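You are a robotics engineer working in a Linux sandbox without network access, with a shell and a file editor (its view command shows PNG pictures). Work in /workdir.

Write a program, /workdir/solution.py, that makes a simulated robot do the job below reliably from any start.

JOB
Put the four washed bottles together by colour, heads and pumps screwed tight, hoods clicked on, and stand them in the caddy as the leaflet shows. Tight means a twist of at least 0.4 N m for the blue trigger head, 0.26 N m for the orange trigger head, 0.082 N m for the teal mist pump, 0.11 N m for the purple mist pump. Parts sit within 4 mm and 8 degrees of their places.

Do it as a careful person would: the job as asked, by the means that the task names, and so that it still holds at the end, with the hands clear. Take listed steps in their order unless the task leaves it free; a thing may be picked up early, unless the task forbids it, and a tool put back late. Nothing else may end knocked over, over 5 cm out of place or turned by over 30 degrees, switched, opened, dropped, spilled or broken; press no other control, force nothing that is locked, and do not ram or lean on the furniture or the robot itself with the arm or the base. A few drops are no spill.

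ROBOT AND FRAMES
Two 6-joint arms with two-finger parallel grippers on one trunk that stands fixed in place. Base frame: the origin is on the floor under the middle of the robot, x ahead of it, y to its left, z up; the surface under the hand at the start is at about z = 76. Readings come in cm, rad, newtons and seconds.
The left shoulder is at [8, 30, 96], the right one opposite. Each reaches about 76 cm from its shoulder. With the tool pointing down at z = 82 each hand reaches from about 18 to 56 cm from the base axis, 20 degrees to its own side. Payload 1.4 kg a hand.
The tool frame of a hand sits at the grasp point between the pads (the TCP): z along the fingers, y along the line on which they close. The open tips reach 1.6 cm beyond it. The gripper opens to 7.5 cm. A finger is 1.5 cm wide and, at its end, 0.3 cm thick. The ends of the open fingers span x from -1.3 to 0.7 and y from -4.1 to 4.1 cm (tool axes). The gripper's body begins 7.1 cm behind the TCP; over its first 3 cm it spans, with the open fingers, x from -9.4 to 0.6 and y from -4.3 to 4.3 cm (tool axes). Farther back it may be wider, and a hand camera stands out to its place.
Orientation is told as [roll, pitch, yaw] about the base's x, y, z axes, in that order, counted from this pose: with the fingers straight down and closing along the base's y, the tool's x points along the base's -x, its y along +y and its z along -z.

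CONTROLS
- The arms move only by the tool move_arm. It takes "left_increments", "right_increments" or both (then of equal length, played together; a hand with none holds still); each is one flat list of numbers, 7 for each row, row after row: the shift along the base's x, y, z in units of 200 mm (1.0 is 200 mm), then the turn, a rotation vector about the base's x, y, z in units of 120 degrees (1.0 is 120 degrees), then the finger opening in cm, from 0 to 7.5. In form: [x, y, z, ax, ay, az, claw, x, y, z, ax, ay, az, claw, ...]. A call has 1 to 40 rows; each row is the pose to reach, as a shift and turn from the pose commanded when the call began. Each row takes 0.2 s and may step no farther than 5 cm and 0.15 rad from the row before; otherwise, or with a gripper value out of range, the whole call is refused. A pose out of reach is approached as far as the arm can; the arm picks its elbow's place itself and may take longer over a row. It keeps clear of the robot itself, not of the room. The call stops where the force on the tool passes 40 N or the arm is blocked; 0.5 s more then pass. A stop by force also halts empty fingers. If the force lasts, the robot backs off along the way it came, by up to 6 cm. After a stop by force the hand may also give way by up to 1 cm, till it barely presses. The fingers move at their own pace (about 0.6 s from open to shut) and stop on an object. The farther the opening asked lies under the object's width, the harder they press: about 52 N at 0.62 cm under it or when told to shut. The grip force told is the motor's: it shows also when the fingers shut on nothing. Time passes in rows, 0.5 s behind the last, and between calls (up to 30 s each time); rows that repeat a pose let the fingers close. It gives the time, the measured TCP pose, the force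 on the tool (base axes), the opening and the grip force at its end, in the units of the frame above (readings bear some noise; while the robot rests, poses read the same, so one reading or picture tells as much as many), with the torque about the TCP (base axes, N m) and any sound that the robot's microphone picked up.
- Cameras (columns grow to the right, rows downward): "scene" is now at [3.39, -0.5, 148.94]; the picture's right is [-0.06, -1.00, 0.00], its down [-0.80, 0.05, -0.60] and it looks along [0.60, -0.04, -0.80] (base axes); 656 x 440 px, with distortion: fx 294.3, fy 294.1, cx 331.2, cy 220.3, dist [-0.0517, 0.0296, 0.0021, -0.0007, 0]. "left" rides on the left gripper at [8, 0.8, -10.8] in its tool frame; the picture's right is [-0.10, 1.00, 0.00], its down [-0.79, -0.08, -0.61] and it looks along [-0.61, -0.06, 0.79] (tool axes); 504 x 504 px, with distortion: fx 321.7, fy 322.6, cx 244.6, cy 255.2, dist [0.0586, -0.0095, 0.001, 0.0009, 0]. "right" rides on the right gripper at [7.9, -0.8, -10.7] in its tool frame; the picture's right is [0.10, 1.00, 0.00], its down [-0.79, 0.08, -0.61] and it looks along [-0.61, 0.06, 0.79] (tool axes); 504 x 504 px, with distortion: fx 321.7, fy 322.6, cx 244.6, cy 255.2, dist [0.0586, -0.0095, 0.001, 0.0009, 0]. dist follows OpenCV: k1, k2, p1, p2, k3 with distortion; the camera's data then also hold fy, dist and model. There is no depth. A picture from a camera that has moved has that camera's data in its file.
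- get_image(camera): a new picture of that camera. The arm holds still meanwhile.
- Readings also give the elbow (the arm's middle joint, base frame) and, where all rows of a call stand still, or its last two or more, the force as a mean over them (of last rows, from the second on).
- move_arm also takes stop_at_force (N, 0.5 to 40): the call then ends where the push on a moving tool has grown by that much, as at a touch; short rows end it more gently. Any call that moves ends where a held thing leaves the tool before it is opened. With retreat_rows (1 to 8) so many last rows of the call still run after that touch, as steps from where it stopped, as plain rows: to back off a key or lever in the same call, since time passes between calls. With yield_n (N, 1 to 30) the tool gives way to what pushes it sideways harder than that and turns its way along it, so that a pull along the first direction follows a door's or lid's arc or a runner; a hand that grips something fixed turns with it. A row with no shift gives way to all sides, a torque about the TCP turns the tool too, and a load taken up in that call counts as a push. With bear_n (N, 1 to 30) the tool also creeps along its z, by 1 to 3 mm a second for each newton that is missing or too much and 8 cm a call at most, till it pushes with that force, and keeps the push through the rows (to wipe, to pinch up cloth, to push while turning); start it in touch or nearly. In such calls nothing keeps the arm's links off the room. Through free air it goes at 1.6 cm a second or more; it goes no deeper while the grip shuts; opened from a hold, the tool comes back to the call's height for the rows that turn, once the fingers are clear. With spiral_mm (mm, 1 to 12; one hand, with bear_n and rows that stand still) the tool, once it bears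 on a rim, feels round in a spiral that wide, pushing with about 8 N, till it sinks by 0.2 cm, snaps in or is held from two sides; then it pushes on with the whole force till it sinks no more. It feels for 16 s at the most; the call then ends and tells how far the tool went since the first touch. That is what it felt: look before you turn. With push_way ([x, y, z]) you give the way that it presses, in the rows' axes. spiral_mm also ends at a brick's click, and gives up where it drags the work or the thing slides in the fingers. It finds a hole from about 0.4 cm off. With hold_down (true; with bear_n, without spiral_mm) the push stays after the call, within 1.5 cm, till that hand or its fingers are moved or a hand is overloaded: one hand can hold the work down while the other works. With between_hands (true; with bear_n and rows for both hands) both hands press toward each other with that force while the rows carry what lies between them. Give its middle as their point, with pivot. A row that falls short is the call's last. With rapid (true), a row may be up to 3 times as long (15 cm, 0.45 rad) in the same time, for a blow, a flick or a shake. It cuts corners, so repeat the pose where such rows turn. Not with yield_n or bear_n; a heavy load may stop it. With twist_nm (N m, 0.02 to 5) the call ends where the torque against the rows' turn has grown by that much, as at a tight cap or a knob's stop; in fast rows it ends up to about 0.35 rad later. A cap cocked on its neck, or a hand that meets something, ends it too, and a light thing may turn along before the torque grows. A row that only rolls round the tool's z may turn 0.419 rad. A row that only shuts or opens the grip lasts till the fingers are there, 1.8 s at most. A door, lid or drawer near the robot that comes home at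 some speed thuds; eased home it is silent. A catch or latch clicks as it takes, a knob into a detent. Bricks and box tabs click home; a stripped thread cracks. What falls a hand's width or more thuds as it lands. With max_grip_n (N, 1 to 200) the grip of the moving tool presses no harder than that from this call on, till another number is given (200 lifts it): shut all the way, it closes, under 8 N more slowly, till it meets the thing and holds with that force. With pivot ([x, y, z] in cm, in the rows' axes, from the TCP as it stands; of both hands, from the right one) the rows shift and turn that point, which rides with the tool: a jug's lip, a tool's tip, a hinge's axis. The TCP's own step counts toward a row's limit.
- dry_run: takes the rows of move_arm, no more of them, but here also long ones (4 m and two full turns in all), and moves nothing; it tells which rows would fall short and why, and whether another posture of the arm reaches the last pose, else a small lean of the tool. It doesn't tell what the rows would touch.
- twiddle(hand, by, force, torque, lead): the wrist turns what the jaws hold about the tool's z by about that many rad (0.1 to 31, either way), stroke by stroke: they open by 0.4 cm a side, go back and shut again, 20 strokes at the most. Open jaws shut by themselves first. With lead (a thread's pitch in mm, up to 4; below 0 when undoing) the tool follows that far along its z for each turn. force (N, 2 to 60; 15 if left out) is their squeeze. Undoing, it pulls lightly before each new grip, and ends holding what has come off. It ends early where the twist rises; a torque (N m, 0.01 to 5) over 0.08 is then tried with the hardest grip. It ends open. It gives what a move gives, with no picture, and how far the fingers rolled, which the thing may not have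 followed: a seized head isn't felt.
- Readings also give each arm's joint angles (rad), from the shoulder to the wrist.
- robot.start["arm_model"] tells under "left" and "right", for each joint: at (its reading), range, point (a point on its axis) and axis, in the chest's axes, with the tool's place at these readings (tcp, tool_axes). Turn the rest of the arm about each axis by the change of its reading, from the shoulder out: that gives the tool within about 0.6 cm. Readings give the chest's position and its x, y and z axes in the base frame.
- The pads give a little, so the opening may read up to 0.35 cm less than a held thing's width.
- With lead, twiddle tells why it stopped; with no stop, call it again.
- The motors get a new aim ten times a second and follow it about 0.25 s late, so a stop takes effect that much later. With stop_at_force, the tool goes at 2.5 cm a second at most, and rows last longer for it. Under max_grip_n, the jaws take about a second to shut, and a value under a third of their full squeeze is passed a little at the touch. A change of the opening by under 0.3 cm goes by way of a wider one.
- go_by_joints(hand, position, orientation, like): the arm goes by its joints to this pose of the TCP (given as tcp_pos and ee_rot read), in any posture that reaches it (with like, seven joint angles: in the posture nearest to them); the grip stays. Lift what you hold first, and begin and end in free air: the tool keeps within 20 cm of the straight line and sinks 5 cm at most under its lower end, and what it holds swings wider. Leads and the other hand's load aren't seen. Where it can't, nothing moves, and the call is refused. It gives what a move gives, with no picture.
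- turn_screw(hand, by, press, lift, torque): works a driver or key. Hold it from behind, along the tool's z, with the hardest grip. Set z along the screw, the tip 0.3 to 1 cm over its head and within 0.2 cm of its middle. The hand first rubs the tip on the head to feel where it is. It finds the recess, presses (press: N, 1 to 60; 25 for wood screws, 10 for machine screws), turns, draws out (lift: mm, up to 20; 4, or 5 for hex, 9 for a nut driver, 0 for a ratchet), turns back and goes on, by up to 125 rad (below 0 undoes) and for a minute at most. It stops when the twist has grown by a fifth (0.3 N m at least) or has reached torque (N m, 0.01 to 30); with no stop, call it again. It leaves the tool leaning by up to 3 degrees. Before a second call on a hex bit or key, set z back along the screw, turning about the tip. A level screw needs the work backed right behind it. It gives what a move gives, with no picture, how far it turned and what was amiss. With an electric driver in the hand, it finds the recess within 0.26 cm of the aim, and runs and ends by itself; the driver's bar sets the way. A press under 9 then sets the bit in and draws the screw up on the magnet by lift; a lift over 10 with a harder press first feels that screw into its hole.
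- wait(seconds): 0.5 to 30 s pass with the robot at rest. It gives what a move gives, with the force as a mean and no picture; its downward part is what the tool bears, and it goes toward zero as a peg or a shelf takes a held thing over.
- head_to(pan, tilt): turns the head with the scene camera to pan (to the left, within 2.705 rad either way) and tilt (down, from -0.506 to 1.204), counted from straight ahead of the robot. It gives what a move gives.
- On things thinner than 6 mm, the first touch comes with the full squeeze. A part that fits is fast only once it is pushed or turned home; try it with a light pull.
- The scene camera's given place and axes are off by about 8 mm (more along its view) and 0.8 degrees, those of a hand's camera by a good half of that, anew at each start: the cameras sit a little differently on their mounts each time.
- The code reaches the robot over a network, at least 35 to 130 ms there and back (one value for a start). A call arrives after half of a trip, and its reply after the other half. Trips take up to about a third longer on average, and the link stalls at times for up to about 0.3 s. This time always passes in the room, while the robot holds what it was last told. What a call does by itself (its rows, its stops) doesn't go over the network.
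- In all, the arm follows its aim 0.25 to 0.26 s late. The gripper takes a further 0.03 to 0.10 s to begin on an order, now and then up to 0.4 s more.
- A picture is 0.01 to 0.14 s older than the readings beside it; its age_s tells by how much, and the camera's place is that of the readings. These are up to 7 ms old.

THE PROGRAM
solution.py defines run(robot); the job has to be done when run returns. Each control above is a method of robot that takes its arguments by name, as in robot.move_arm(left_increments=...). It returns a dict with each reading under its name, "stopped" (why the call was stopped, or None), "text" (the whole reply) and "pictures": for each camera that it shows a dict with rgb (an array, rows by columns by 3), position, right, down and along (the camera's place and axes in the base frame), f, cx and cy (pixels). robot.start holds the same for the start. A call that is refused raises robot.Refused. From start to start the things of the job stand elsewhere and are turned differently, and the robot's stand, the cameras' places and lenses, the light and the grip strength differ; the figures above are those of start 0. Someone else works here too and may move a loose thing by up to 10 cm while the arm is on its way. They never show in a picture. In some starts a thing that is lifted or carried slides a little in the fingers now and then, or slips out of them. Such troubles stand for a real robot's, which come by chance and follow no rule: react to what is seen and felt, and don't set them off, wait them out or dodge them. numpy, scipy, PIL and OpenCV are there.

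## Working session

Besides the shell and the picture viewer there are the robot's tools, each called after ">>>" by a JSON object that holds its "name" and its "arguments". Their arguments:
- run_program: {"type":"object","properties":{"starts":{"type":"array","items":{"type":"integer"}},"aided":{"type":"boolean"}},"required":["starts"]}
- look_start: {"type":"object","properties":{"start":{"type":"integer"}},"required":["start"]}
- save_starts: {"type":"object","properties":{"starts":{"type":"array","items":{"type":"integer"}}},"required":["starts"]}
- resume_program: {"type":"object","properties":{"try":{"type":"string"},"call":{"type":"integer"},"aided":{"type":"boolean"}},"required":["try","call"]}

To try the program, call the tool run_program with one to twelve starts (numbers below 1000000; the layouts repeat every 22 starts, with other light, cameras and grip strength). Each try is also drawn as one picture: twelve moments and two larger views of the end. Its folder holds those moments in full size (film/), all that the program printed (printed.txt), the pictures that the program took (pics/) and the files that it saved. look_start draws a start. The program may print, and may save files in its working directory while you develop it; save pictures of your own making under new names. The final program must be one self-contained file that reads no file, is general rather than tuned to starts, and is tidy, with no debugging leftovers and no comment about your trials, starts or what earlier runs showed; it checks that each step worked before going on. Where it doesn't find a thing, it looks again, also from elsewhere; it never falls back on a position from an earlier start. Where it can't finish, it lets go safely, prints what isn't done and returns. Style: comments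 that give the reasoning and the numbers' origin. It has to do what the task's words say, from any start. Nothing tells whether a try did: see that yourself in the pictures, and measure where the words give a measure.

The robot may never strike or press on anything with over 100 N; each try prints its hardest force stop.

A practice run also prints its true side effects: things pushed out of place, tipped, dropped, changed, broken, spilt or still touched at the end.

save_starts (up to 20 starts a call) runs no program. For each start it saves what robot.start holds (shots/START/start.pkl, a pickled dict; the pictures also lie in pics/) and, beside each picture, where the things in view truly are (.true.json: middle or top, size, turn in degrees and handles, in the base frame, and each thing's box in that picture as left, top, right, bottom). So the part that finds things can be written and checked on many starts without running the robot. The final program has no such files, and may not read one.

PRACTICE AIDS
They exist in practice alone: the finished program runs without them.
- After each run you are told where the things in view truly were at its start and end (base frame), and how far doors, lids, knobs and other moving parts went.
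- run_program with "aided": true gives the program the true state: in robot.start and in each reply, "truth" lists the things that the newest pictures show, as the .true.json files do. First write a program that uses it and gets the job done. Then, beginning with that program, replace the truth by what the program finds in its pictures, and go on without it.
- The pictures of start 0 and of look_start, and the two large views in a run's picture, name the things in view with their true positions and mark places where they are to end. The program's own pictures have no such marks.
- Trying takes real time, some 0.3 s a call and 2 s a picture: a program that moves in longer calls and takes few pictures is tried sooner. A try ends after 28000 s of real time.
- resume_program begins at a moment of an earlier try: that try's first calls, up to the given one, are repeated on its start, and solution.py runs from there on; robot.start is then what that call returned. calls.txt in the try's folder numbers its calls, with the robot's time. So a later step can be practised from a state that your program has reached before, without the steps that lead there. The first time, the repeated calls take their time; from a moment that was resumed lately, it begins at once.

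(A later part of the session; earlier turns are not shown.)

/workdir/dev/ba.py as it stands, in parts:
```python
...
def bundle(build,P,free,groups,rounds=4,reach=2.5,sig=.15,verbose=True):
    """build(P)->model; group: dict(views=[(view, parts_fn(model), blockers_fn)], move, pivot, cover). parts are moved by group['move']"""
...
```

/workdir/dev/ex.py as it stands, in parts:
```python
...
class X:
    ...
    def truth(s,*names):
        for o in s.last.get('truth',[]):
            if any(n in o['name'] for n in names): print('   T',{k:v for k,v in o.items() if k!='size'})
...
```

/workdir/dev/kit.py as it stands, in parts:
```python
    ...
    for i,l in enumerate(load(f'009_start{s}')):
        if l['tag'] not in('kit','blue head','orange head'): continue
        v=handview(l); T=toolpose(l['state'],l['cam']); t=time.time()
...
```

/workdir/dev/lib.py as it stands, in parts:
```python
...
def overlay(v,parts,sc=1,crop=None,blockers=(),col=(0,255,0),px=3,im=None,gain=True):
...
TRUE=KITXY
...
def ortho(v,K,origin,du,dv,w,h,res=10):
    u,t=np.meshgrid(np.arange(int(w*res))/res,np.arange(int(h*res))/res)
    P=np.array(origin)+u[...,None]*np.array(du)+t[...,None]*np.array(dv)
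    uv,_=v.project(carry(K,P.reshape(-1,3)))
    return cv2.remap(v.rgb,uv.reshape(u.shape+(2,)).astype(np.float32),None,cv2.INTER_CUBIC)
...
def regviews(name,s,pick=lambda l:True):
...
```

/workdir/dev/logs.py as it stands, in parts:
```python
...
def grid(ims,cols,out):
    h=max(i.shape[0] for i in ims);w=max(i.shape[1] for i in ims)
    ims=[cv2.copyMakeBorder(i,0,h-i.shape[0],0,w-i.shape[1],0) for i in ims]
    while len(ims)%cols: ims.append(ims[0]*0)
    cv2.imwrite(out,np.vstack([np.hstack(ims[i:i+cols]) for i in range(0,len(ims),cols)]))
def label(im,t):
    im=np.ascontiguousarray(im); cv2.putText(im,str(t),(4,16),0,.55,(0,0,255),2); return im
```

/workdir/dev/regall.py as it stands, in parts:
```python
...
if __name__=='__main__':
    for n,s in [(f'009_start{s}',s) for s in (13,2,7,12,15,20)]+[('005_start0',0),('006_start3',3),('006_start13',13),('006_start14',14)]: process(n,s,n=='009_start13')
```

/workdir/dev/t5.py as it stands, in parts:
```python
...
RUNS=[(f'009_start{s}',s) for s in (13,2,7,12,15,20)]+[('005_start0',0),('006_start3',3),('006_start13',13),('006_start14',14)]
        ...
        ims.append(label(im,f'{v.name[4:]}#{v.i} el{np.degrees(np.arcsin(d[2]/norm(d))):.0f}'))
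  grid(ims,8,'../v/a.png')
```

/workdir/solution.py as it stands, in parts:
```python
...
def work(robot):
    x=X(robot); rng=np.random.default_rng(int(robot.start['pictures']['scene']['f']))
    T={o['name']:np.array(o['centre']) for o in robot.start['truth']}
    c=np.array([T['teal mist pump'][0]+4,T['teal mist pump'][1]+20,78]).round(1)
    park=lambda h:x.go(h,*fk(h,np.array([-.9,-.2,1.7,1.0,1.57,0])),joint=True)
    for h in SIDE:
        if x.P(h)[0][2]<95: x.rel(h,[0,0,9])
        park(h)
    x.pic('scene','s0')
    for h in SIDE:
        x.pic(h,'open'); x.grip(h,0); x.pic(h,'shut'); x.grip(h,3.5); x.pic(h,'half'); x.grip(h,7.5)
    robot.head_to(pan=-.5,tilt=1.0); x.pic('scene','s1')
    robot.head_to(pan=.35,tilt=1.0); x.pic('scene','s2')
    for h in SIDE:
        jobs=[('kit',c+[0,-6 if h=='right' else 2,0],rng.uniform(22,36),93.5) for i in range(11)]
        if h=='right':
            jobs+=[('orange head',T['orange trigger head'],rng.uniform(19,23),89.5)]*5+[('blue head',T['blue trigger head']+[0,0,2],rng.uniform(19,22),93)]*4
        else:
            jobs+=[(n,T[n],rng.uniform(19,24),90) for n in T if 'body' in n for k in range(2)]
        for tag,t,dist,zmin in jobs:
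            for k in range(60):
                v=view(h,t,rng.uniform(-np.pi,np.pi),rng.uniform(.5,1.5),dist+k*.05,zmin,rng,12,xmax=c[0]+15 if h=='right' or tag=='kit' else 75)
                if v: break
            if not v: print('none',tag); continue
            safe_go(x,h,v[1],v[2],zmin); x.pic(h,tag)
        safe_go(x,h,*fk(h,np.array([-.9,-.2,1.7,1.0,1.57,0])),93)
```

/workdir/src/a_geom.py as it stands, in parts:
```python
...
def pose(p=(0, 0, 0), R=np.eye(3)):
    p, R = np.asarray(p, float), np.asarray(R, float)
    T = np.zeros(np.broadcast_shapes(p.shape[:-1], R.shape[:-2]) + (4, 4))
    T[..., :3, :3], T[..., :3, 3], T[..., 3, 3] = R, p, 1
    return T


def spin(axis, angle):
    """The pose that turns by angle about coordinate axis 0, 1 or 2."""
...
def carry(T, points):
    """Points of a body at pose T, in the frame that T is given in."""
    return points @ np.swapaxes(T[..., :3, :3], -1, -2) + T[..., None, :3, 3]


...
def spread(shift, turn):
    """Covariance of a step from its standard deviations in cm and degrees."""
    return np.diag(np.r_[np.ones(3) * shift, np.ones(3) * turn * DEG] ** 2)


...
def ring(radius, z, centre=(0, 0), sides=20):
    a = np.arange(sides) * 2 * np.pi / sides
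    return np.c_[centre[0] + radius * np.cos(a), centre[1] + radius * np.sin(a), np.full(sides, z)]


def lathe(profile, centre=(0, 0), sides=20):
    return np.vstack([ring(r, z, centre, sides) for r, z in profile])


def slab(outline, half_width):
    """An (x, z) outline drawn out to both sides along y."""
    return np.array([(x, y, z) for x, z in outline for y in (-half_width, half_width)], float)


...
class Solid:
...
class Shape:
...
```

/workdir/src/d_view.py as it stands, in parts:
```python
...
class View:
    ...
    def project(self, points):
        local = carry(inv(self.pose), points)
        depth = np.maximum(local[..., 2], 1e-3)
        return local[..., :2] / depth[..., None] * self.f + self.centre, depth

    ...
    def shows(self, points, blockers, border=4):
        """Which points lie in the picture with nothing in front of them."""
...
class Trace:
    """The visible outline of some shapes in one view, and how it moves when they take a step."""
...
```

View /workdir/v/a.png

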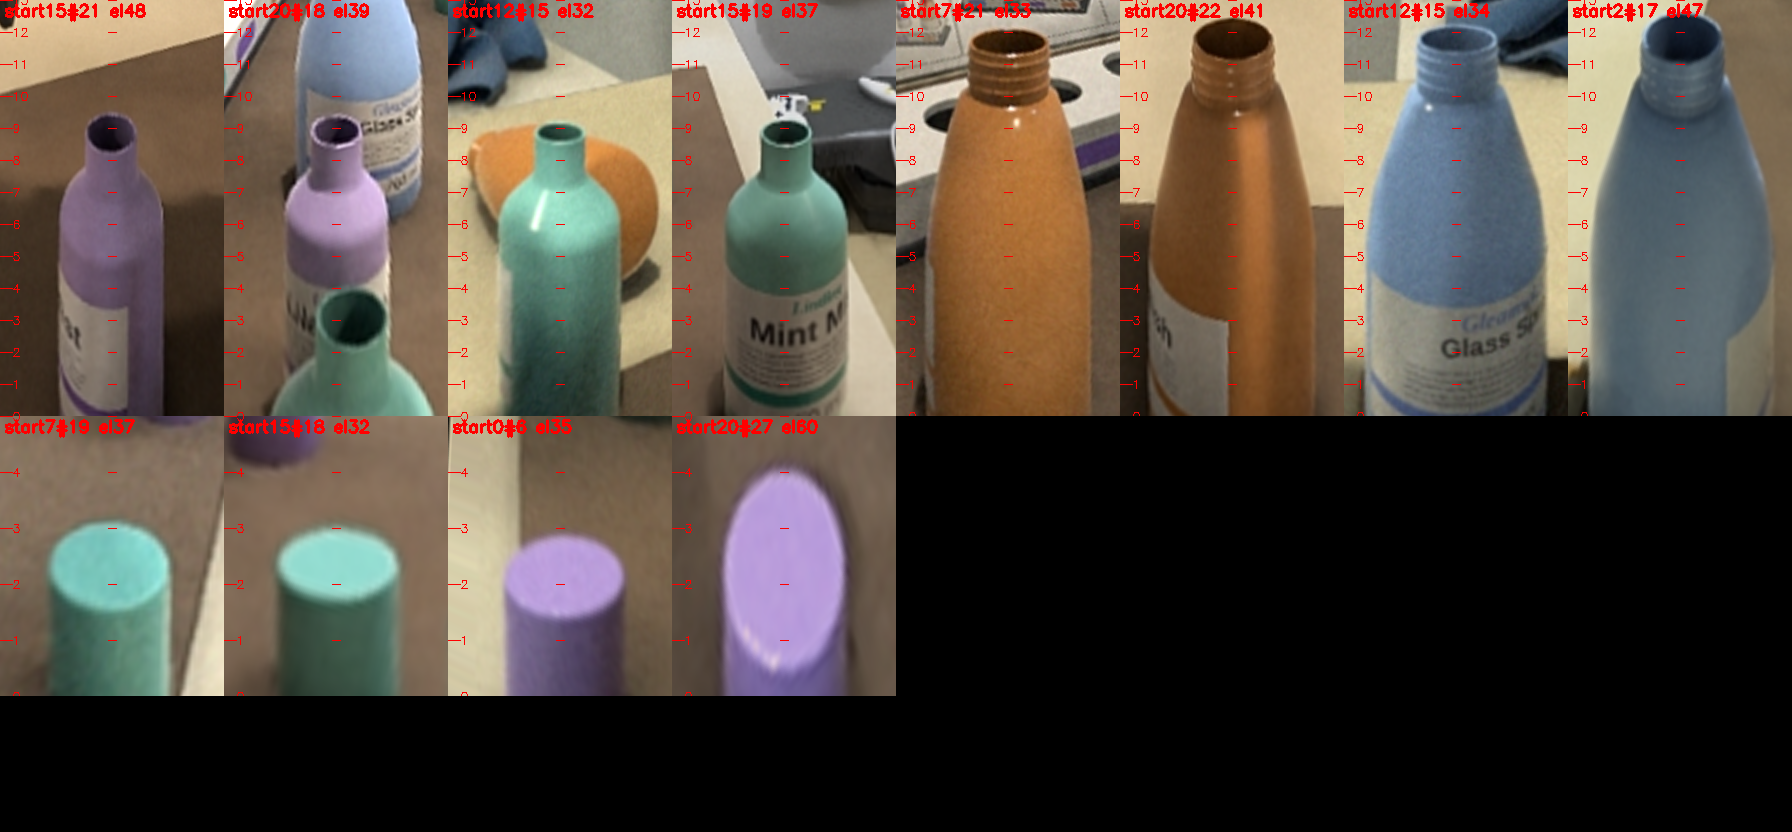

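```bash
cd /workdir/dev; cat > t6.py <<'E'
from t5 import *
ims=[]
def g2(v,T):
    res=44; im=ortho(v,T,[-5,0,6],[1,0,0],[0,0,-1],11,10,res); g=min(2.5,230/np.percentile(im,98)); im=(im*g).clip(0,255).astype(np.uint8)[...,::-1].copy()
    for k in range(12):
        for j in range(11): cv2.circle(im,(k*res,j*res),1,(0,0,255),-1)
        cv2.putText(im,str(k-5),(k*res,435),0,.4,(0,0,255),1); cv2.putText(im,str(6-k),(2,k*res+4),0,.4,(0,0,255),1)
    return im
T=pose([6.5,-20,86.6])@spin(2,np.pi); c=[]
for n,s in RUNS:
    o=TRUE[s]['blue trigger head']
    if o.get('tilt',9)>1: continue
    for v in regviews(n,s,lambda l:l['cam']!='scene'):
        if v.shows(carry(T,np.array([[-3,0,5],[4.5,0,4.5],[4,0,0]])),[],5).all():
            d=at(inv(T),v.pose[:3,3])-[0,0,3]; c.append((d[1]**2/norm(d)**3,len(c),v,d))
for sc,_,v,d in sorted(c,key=lambda x:-x[0])[:7]: ims.append(label(g2(v,T),f'{v.name[4:]}#{v.i} {d.round(0)}'))
v=regviews('009_start13',13,lambda l:l['tag']=='orange head')[0]
im=overlay(v,None,2.2,(160,0,230,260)); ims.append(im[:440,:484])
grid(ims,4,'../v/a.png')
E
python t6.py
```

```text
(no output)
```

View /workdir/v/a.png

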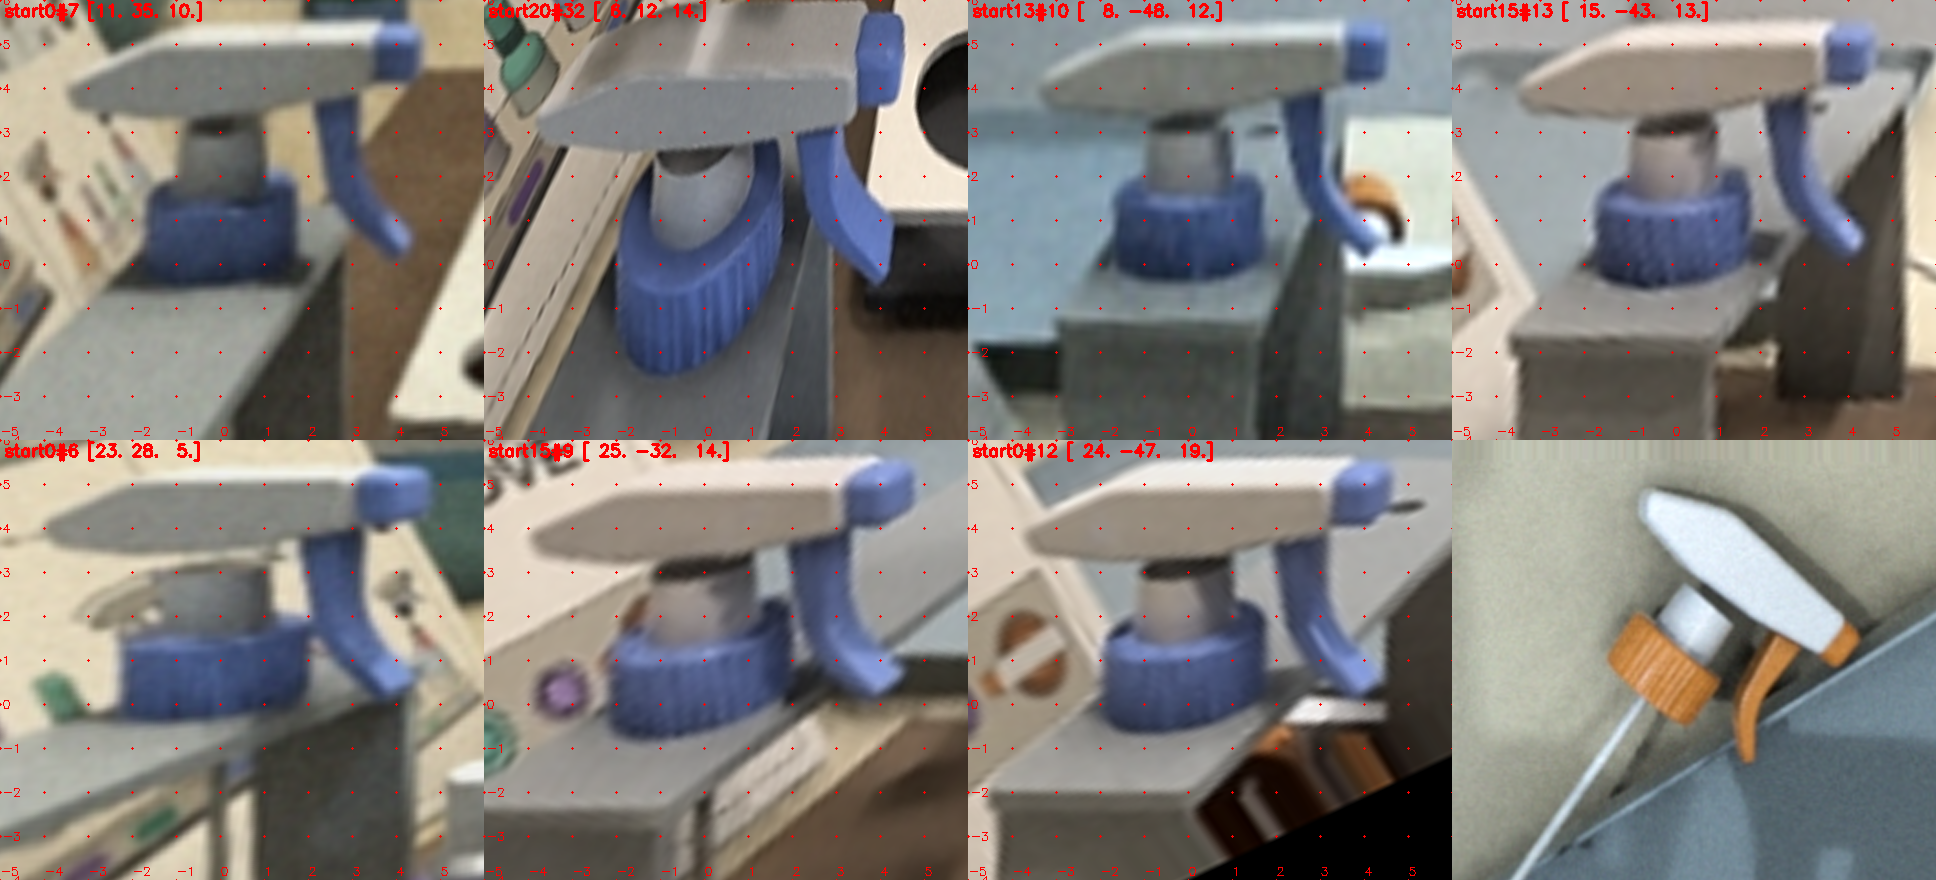

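```bash
cd /workdir/dev; cat > parts.py <<'E'
from t5 import *
from ba import bundle
import sys
def bottle(P):
    pr=[(P['r']-P['c'],0),(P['r'],P['c']),(P['r'],P['z1']),(P['r2'],P['z2']),(P['r3'],P['z3']),(P['r4'],P['z4'])]
    return Shape([Solid(lathe(pr,sides=28),'c'),Solid(lathe([(P['n'],P['z4']),(P['n'],P['h'])],sides=20),'c')],[ring(P['b'],P['h'])])
def pump(P):
    return Shape([Solid(lathe([(P['r'],0),(P['r'],P['z1']-.12),(P['r']-.12,P['z1'])]),'c'),Solid(lathe([(P['r2'],P['z1']),(P['r2'],P['z2']),(P['r3'],P['z3'])]),'white'),Solid(lathe([(P['r3'],P['z3']),(P['r3'],P['h'])]),'white'),Solid(lathe([(P['t'],-P['l']),(P['t'],0)],sides=8),'tube')])
def hood(P): return Shape([Solid(lathe([(P['r'],0),(P['r'],P['h'])]),'c')])
def head(P):
    g=lambda *k:[(P['x'+a],P['z'+a]) for a in k]
    return Shape([Solid(lathe([(P['r'],0),(P['r'],P['z1']-.15),(P['r']-.15,P['z1'])]),'c'),Solid(lathe([(P['r2'],P['z1']),(P['r3'],P['z3'])]),'white'),
      Solid(slab(g('a','b')+[(P['xc'],P['top']),(P['xd'],P['top']),(P['xd'],P['zd'])]+g('e','f'),P['w']),'white'),Solid(box((P['xd'],P['xn']),(-P['wn'],P['wn']),(P['zn'],P['zm'])),'c'),
      Solid(slab(g('g','h','i','j'),P['wt']),'c'),Solid(slab(g('i','j','k','l','m2'),P['wt']),'c'),Solid(lathe([(P['t'],-P['l']),(P['t'],0)],sides=8),'tube')])
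J={'blue sprayer body':(bottle,dict(r=2.8,c=.3,z1=4.8,r2=2.6,z2=6.5,r3=2.1,z3=8.3,r4=1.4,z4=10,n=1.27,h=11.7,b=1.1)),
'orange sprayer body':(bottle,dict(r=2.55,c=.3,z1=4.8,r2=2.4,z2=6.5,r3=2.0,z3=8.3,r4=1.4,z4=10,n=1.27,h=11.7,b=1.1)),
'teal mister body':(bottle,dict(r=1.9,c=.3,z1=6,r2=1.75,z2=6.6,r3=1.35,z3=7.1,r4=.8,z4=7.5,n=.78,h=8.8,b=.65)),
'purple mister body':(bottle,dict(r=1.6,c=.3,z1=6,r2=1.5,z2=6.6,r3=1.2,z3=7.1,r4=.8,z4=7.5,n=.78,h=8.8,b=.65)),
'spray hood':(hood,dict(r=1.08,h=2.35)),
'mist pump':(pump,dict(r=1.2,z1=1.3,r2=.88,z2=1.75,r3=.57,z3=1.9,h=3.2,t=.15,l=6.8)),
'trigger head':(head,dict(r=1.65,z1=1.8,r2=1.0,r3=.9,z3=3.1,xa=-3.3,za=3.75,xb=-3.2,zb=4.15,xc=-1.2,top=5.3,xd=3.5,zd=4.05,xe=.5,ze=3.45,xf=-1.5,zf=3.4,w=.85,xn=4.5,wn=.6,zn=4.15,zm=5.3,xg=2.2,zg=3.8,xh=3,zh=3.8,xi=3.1,zi=2.1,xj=2.35,zj=2.0,xk=3.0,zk=.9,xl=3.95,zl=.2,xm2=4.3,zm2=.65,wt=.5,t=.2,l=9.1))}
V=[v for n,s in RUNS for v in regviews(n,s,lambda l:l['cam']!='scene' and l['tag'] not in('open','shut','half'))]
KB=[(x,T,-.05) for x,T in LANDMARKS]; ims=[]
for key,(build,P) in J.items():
    groups=[]; m=build(P)
    for v in V:
        for name,o in v.truth.items():
            if key not in name or o.get('tilt',9)>1: continue
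            T=pose([*o['centre'][:2],76.6 if o['foot_top_z'][0]>76.3 else 76])
            if 'pump' in key:
                if abs(o['centre'][2]-82.6)>.1 or v.name.startswith('006'): continue
                T[2,3]=84.4
            if 'head' in key: T=pose([6.5,T[1,3],86.6])@spin(2,np.pi)
            if norm(v.pose[:3,3]-T[:3,3])>34: continue
            t=Trace(v,[(m,T)],T[:3,3],KB,3)
            if len(t.uv)<30: continue
            cov=spread([.12,.12,.05],[.3,.3,2]); f=Fit([v],[(m,T)],T[:3,3],cov,KB,3)
            if f.support>.6: groups.append(dict(views=[(v,lambda m,T=T:[(m,T)],KB)],move=f.move,pivot=T[:3,3],cover=cov,n=f.count*f.support))
    print(key,len(groups))
    free=[k for k in P if k not in(('z2','z3') if 'body' in key else ('zg','zh','zi','zj','xf','xe') if 'head' in key else ())]
    P=bundle(build,P,free,groups,4,2.5,sig=.08); m=build(P)
    for G in sorted(groups,key=lambda G:-G['n'])[:(6 if 'head' in key else 1)]:
        v,pf,bl=G['views'][0]; T=G['move']@pf(m)[0][1]; uv=v.project(carry(T,m.corners))[0]; lo,hi=np.maximum(uv.min(0),0),np.minimum(uv.max(0),500); w=(hi-lo).max()+16
        ims.append(overlay(v,[(m,T)],310/w,(*((lo+hi)/2-w/2),w,w),KB))
grid(ims,6,'../v/a.png')
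E
time python parts.py | grep -v ^rms
```

```text
blue sprayer body 19
r=2.835±0.01 c=0.514±0.06 z1=4.905±0.36 r2=2.737±0.01 r3=2.194±0.02 r4=1.436±0.01 z4=10.313±0.04 n=1.211±0.01 h=11.831±0.03 b=1.151±0.01
orange sprayer body 25
r=2.576±0.01 c=0.556±0.06 z1=4.951±0.16 r2=2.462±0.01 r3=2.082±0.01 r4=1.389±0.01 z4=10.217±0.04 n=1.222±0.01 h=11.79±0.03 b=1.134±0.01
teal mister body 21
r=1.924±0.01 c=0.392±0.03 z1=6.089±0.05 r2=1.766±0.01 r3=1.304±0.05 r4=0.808±0.09 z4=7.509±0.07 n=0.739±0.01 h=8.9±0.02 b=0.698±0.01
purple mister body 11
r=1.631±0.01 c=0.398±0.05 z1=6.036±0.11 r2=1.573±0.02 r3=1.231±0.05 r4=0.803±0.10 z4=7.497±0.07 n=0.742±0.01 h=8.897±0.03 b=0.704±0.02
spray hood 18
r=1.09±0.01 h=2.314±0.04
mist pump 62
r=1.167±0.01 z1=1.443±0.02 r2=0.904±0.00 z2=1.755±0.02 r3=0.574±0.00 z3=1.928±0.22 h=3.197±0.02 t=0.153±0.02 l=6.794±0.16
trigger head 32
r=1.667±0.01 z1=1.719±0.03 r2=1.065±0.01 r3=0.948±0.02 z3=3.121±0.03 xa=-3.257±0.13 za=3.755±0.09 xb=-3.233±0.03 zb=4.212±0.04 xc=-1.214±0.07 top=5.156±0.02 xd=3.552±0.01 zd=4.117±0.03 ze=3.558±0.04 zf=3.5±0.06 w=0.879±0.00 xn=4.506±0.02 wn=0.611±0.01 zn=4.22±0.03 zm=5.142±0.02 xg=2.209±0.07 xh=3.107±0.06 xi=2.987±0.04 xj=2.452±0.05 xk=3.056±0.19 zk=0.988±0.21 xl=4.072±0.05 zl=0.232±0.07 xm2=4.266±0.02 zm2=0.337±0.03 wt=0.505±0.01 t=0.197±0.01 l=9.079±0.07
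real	0m17.930s
user	0m16.206s
sys	0m1.703s
```

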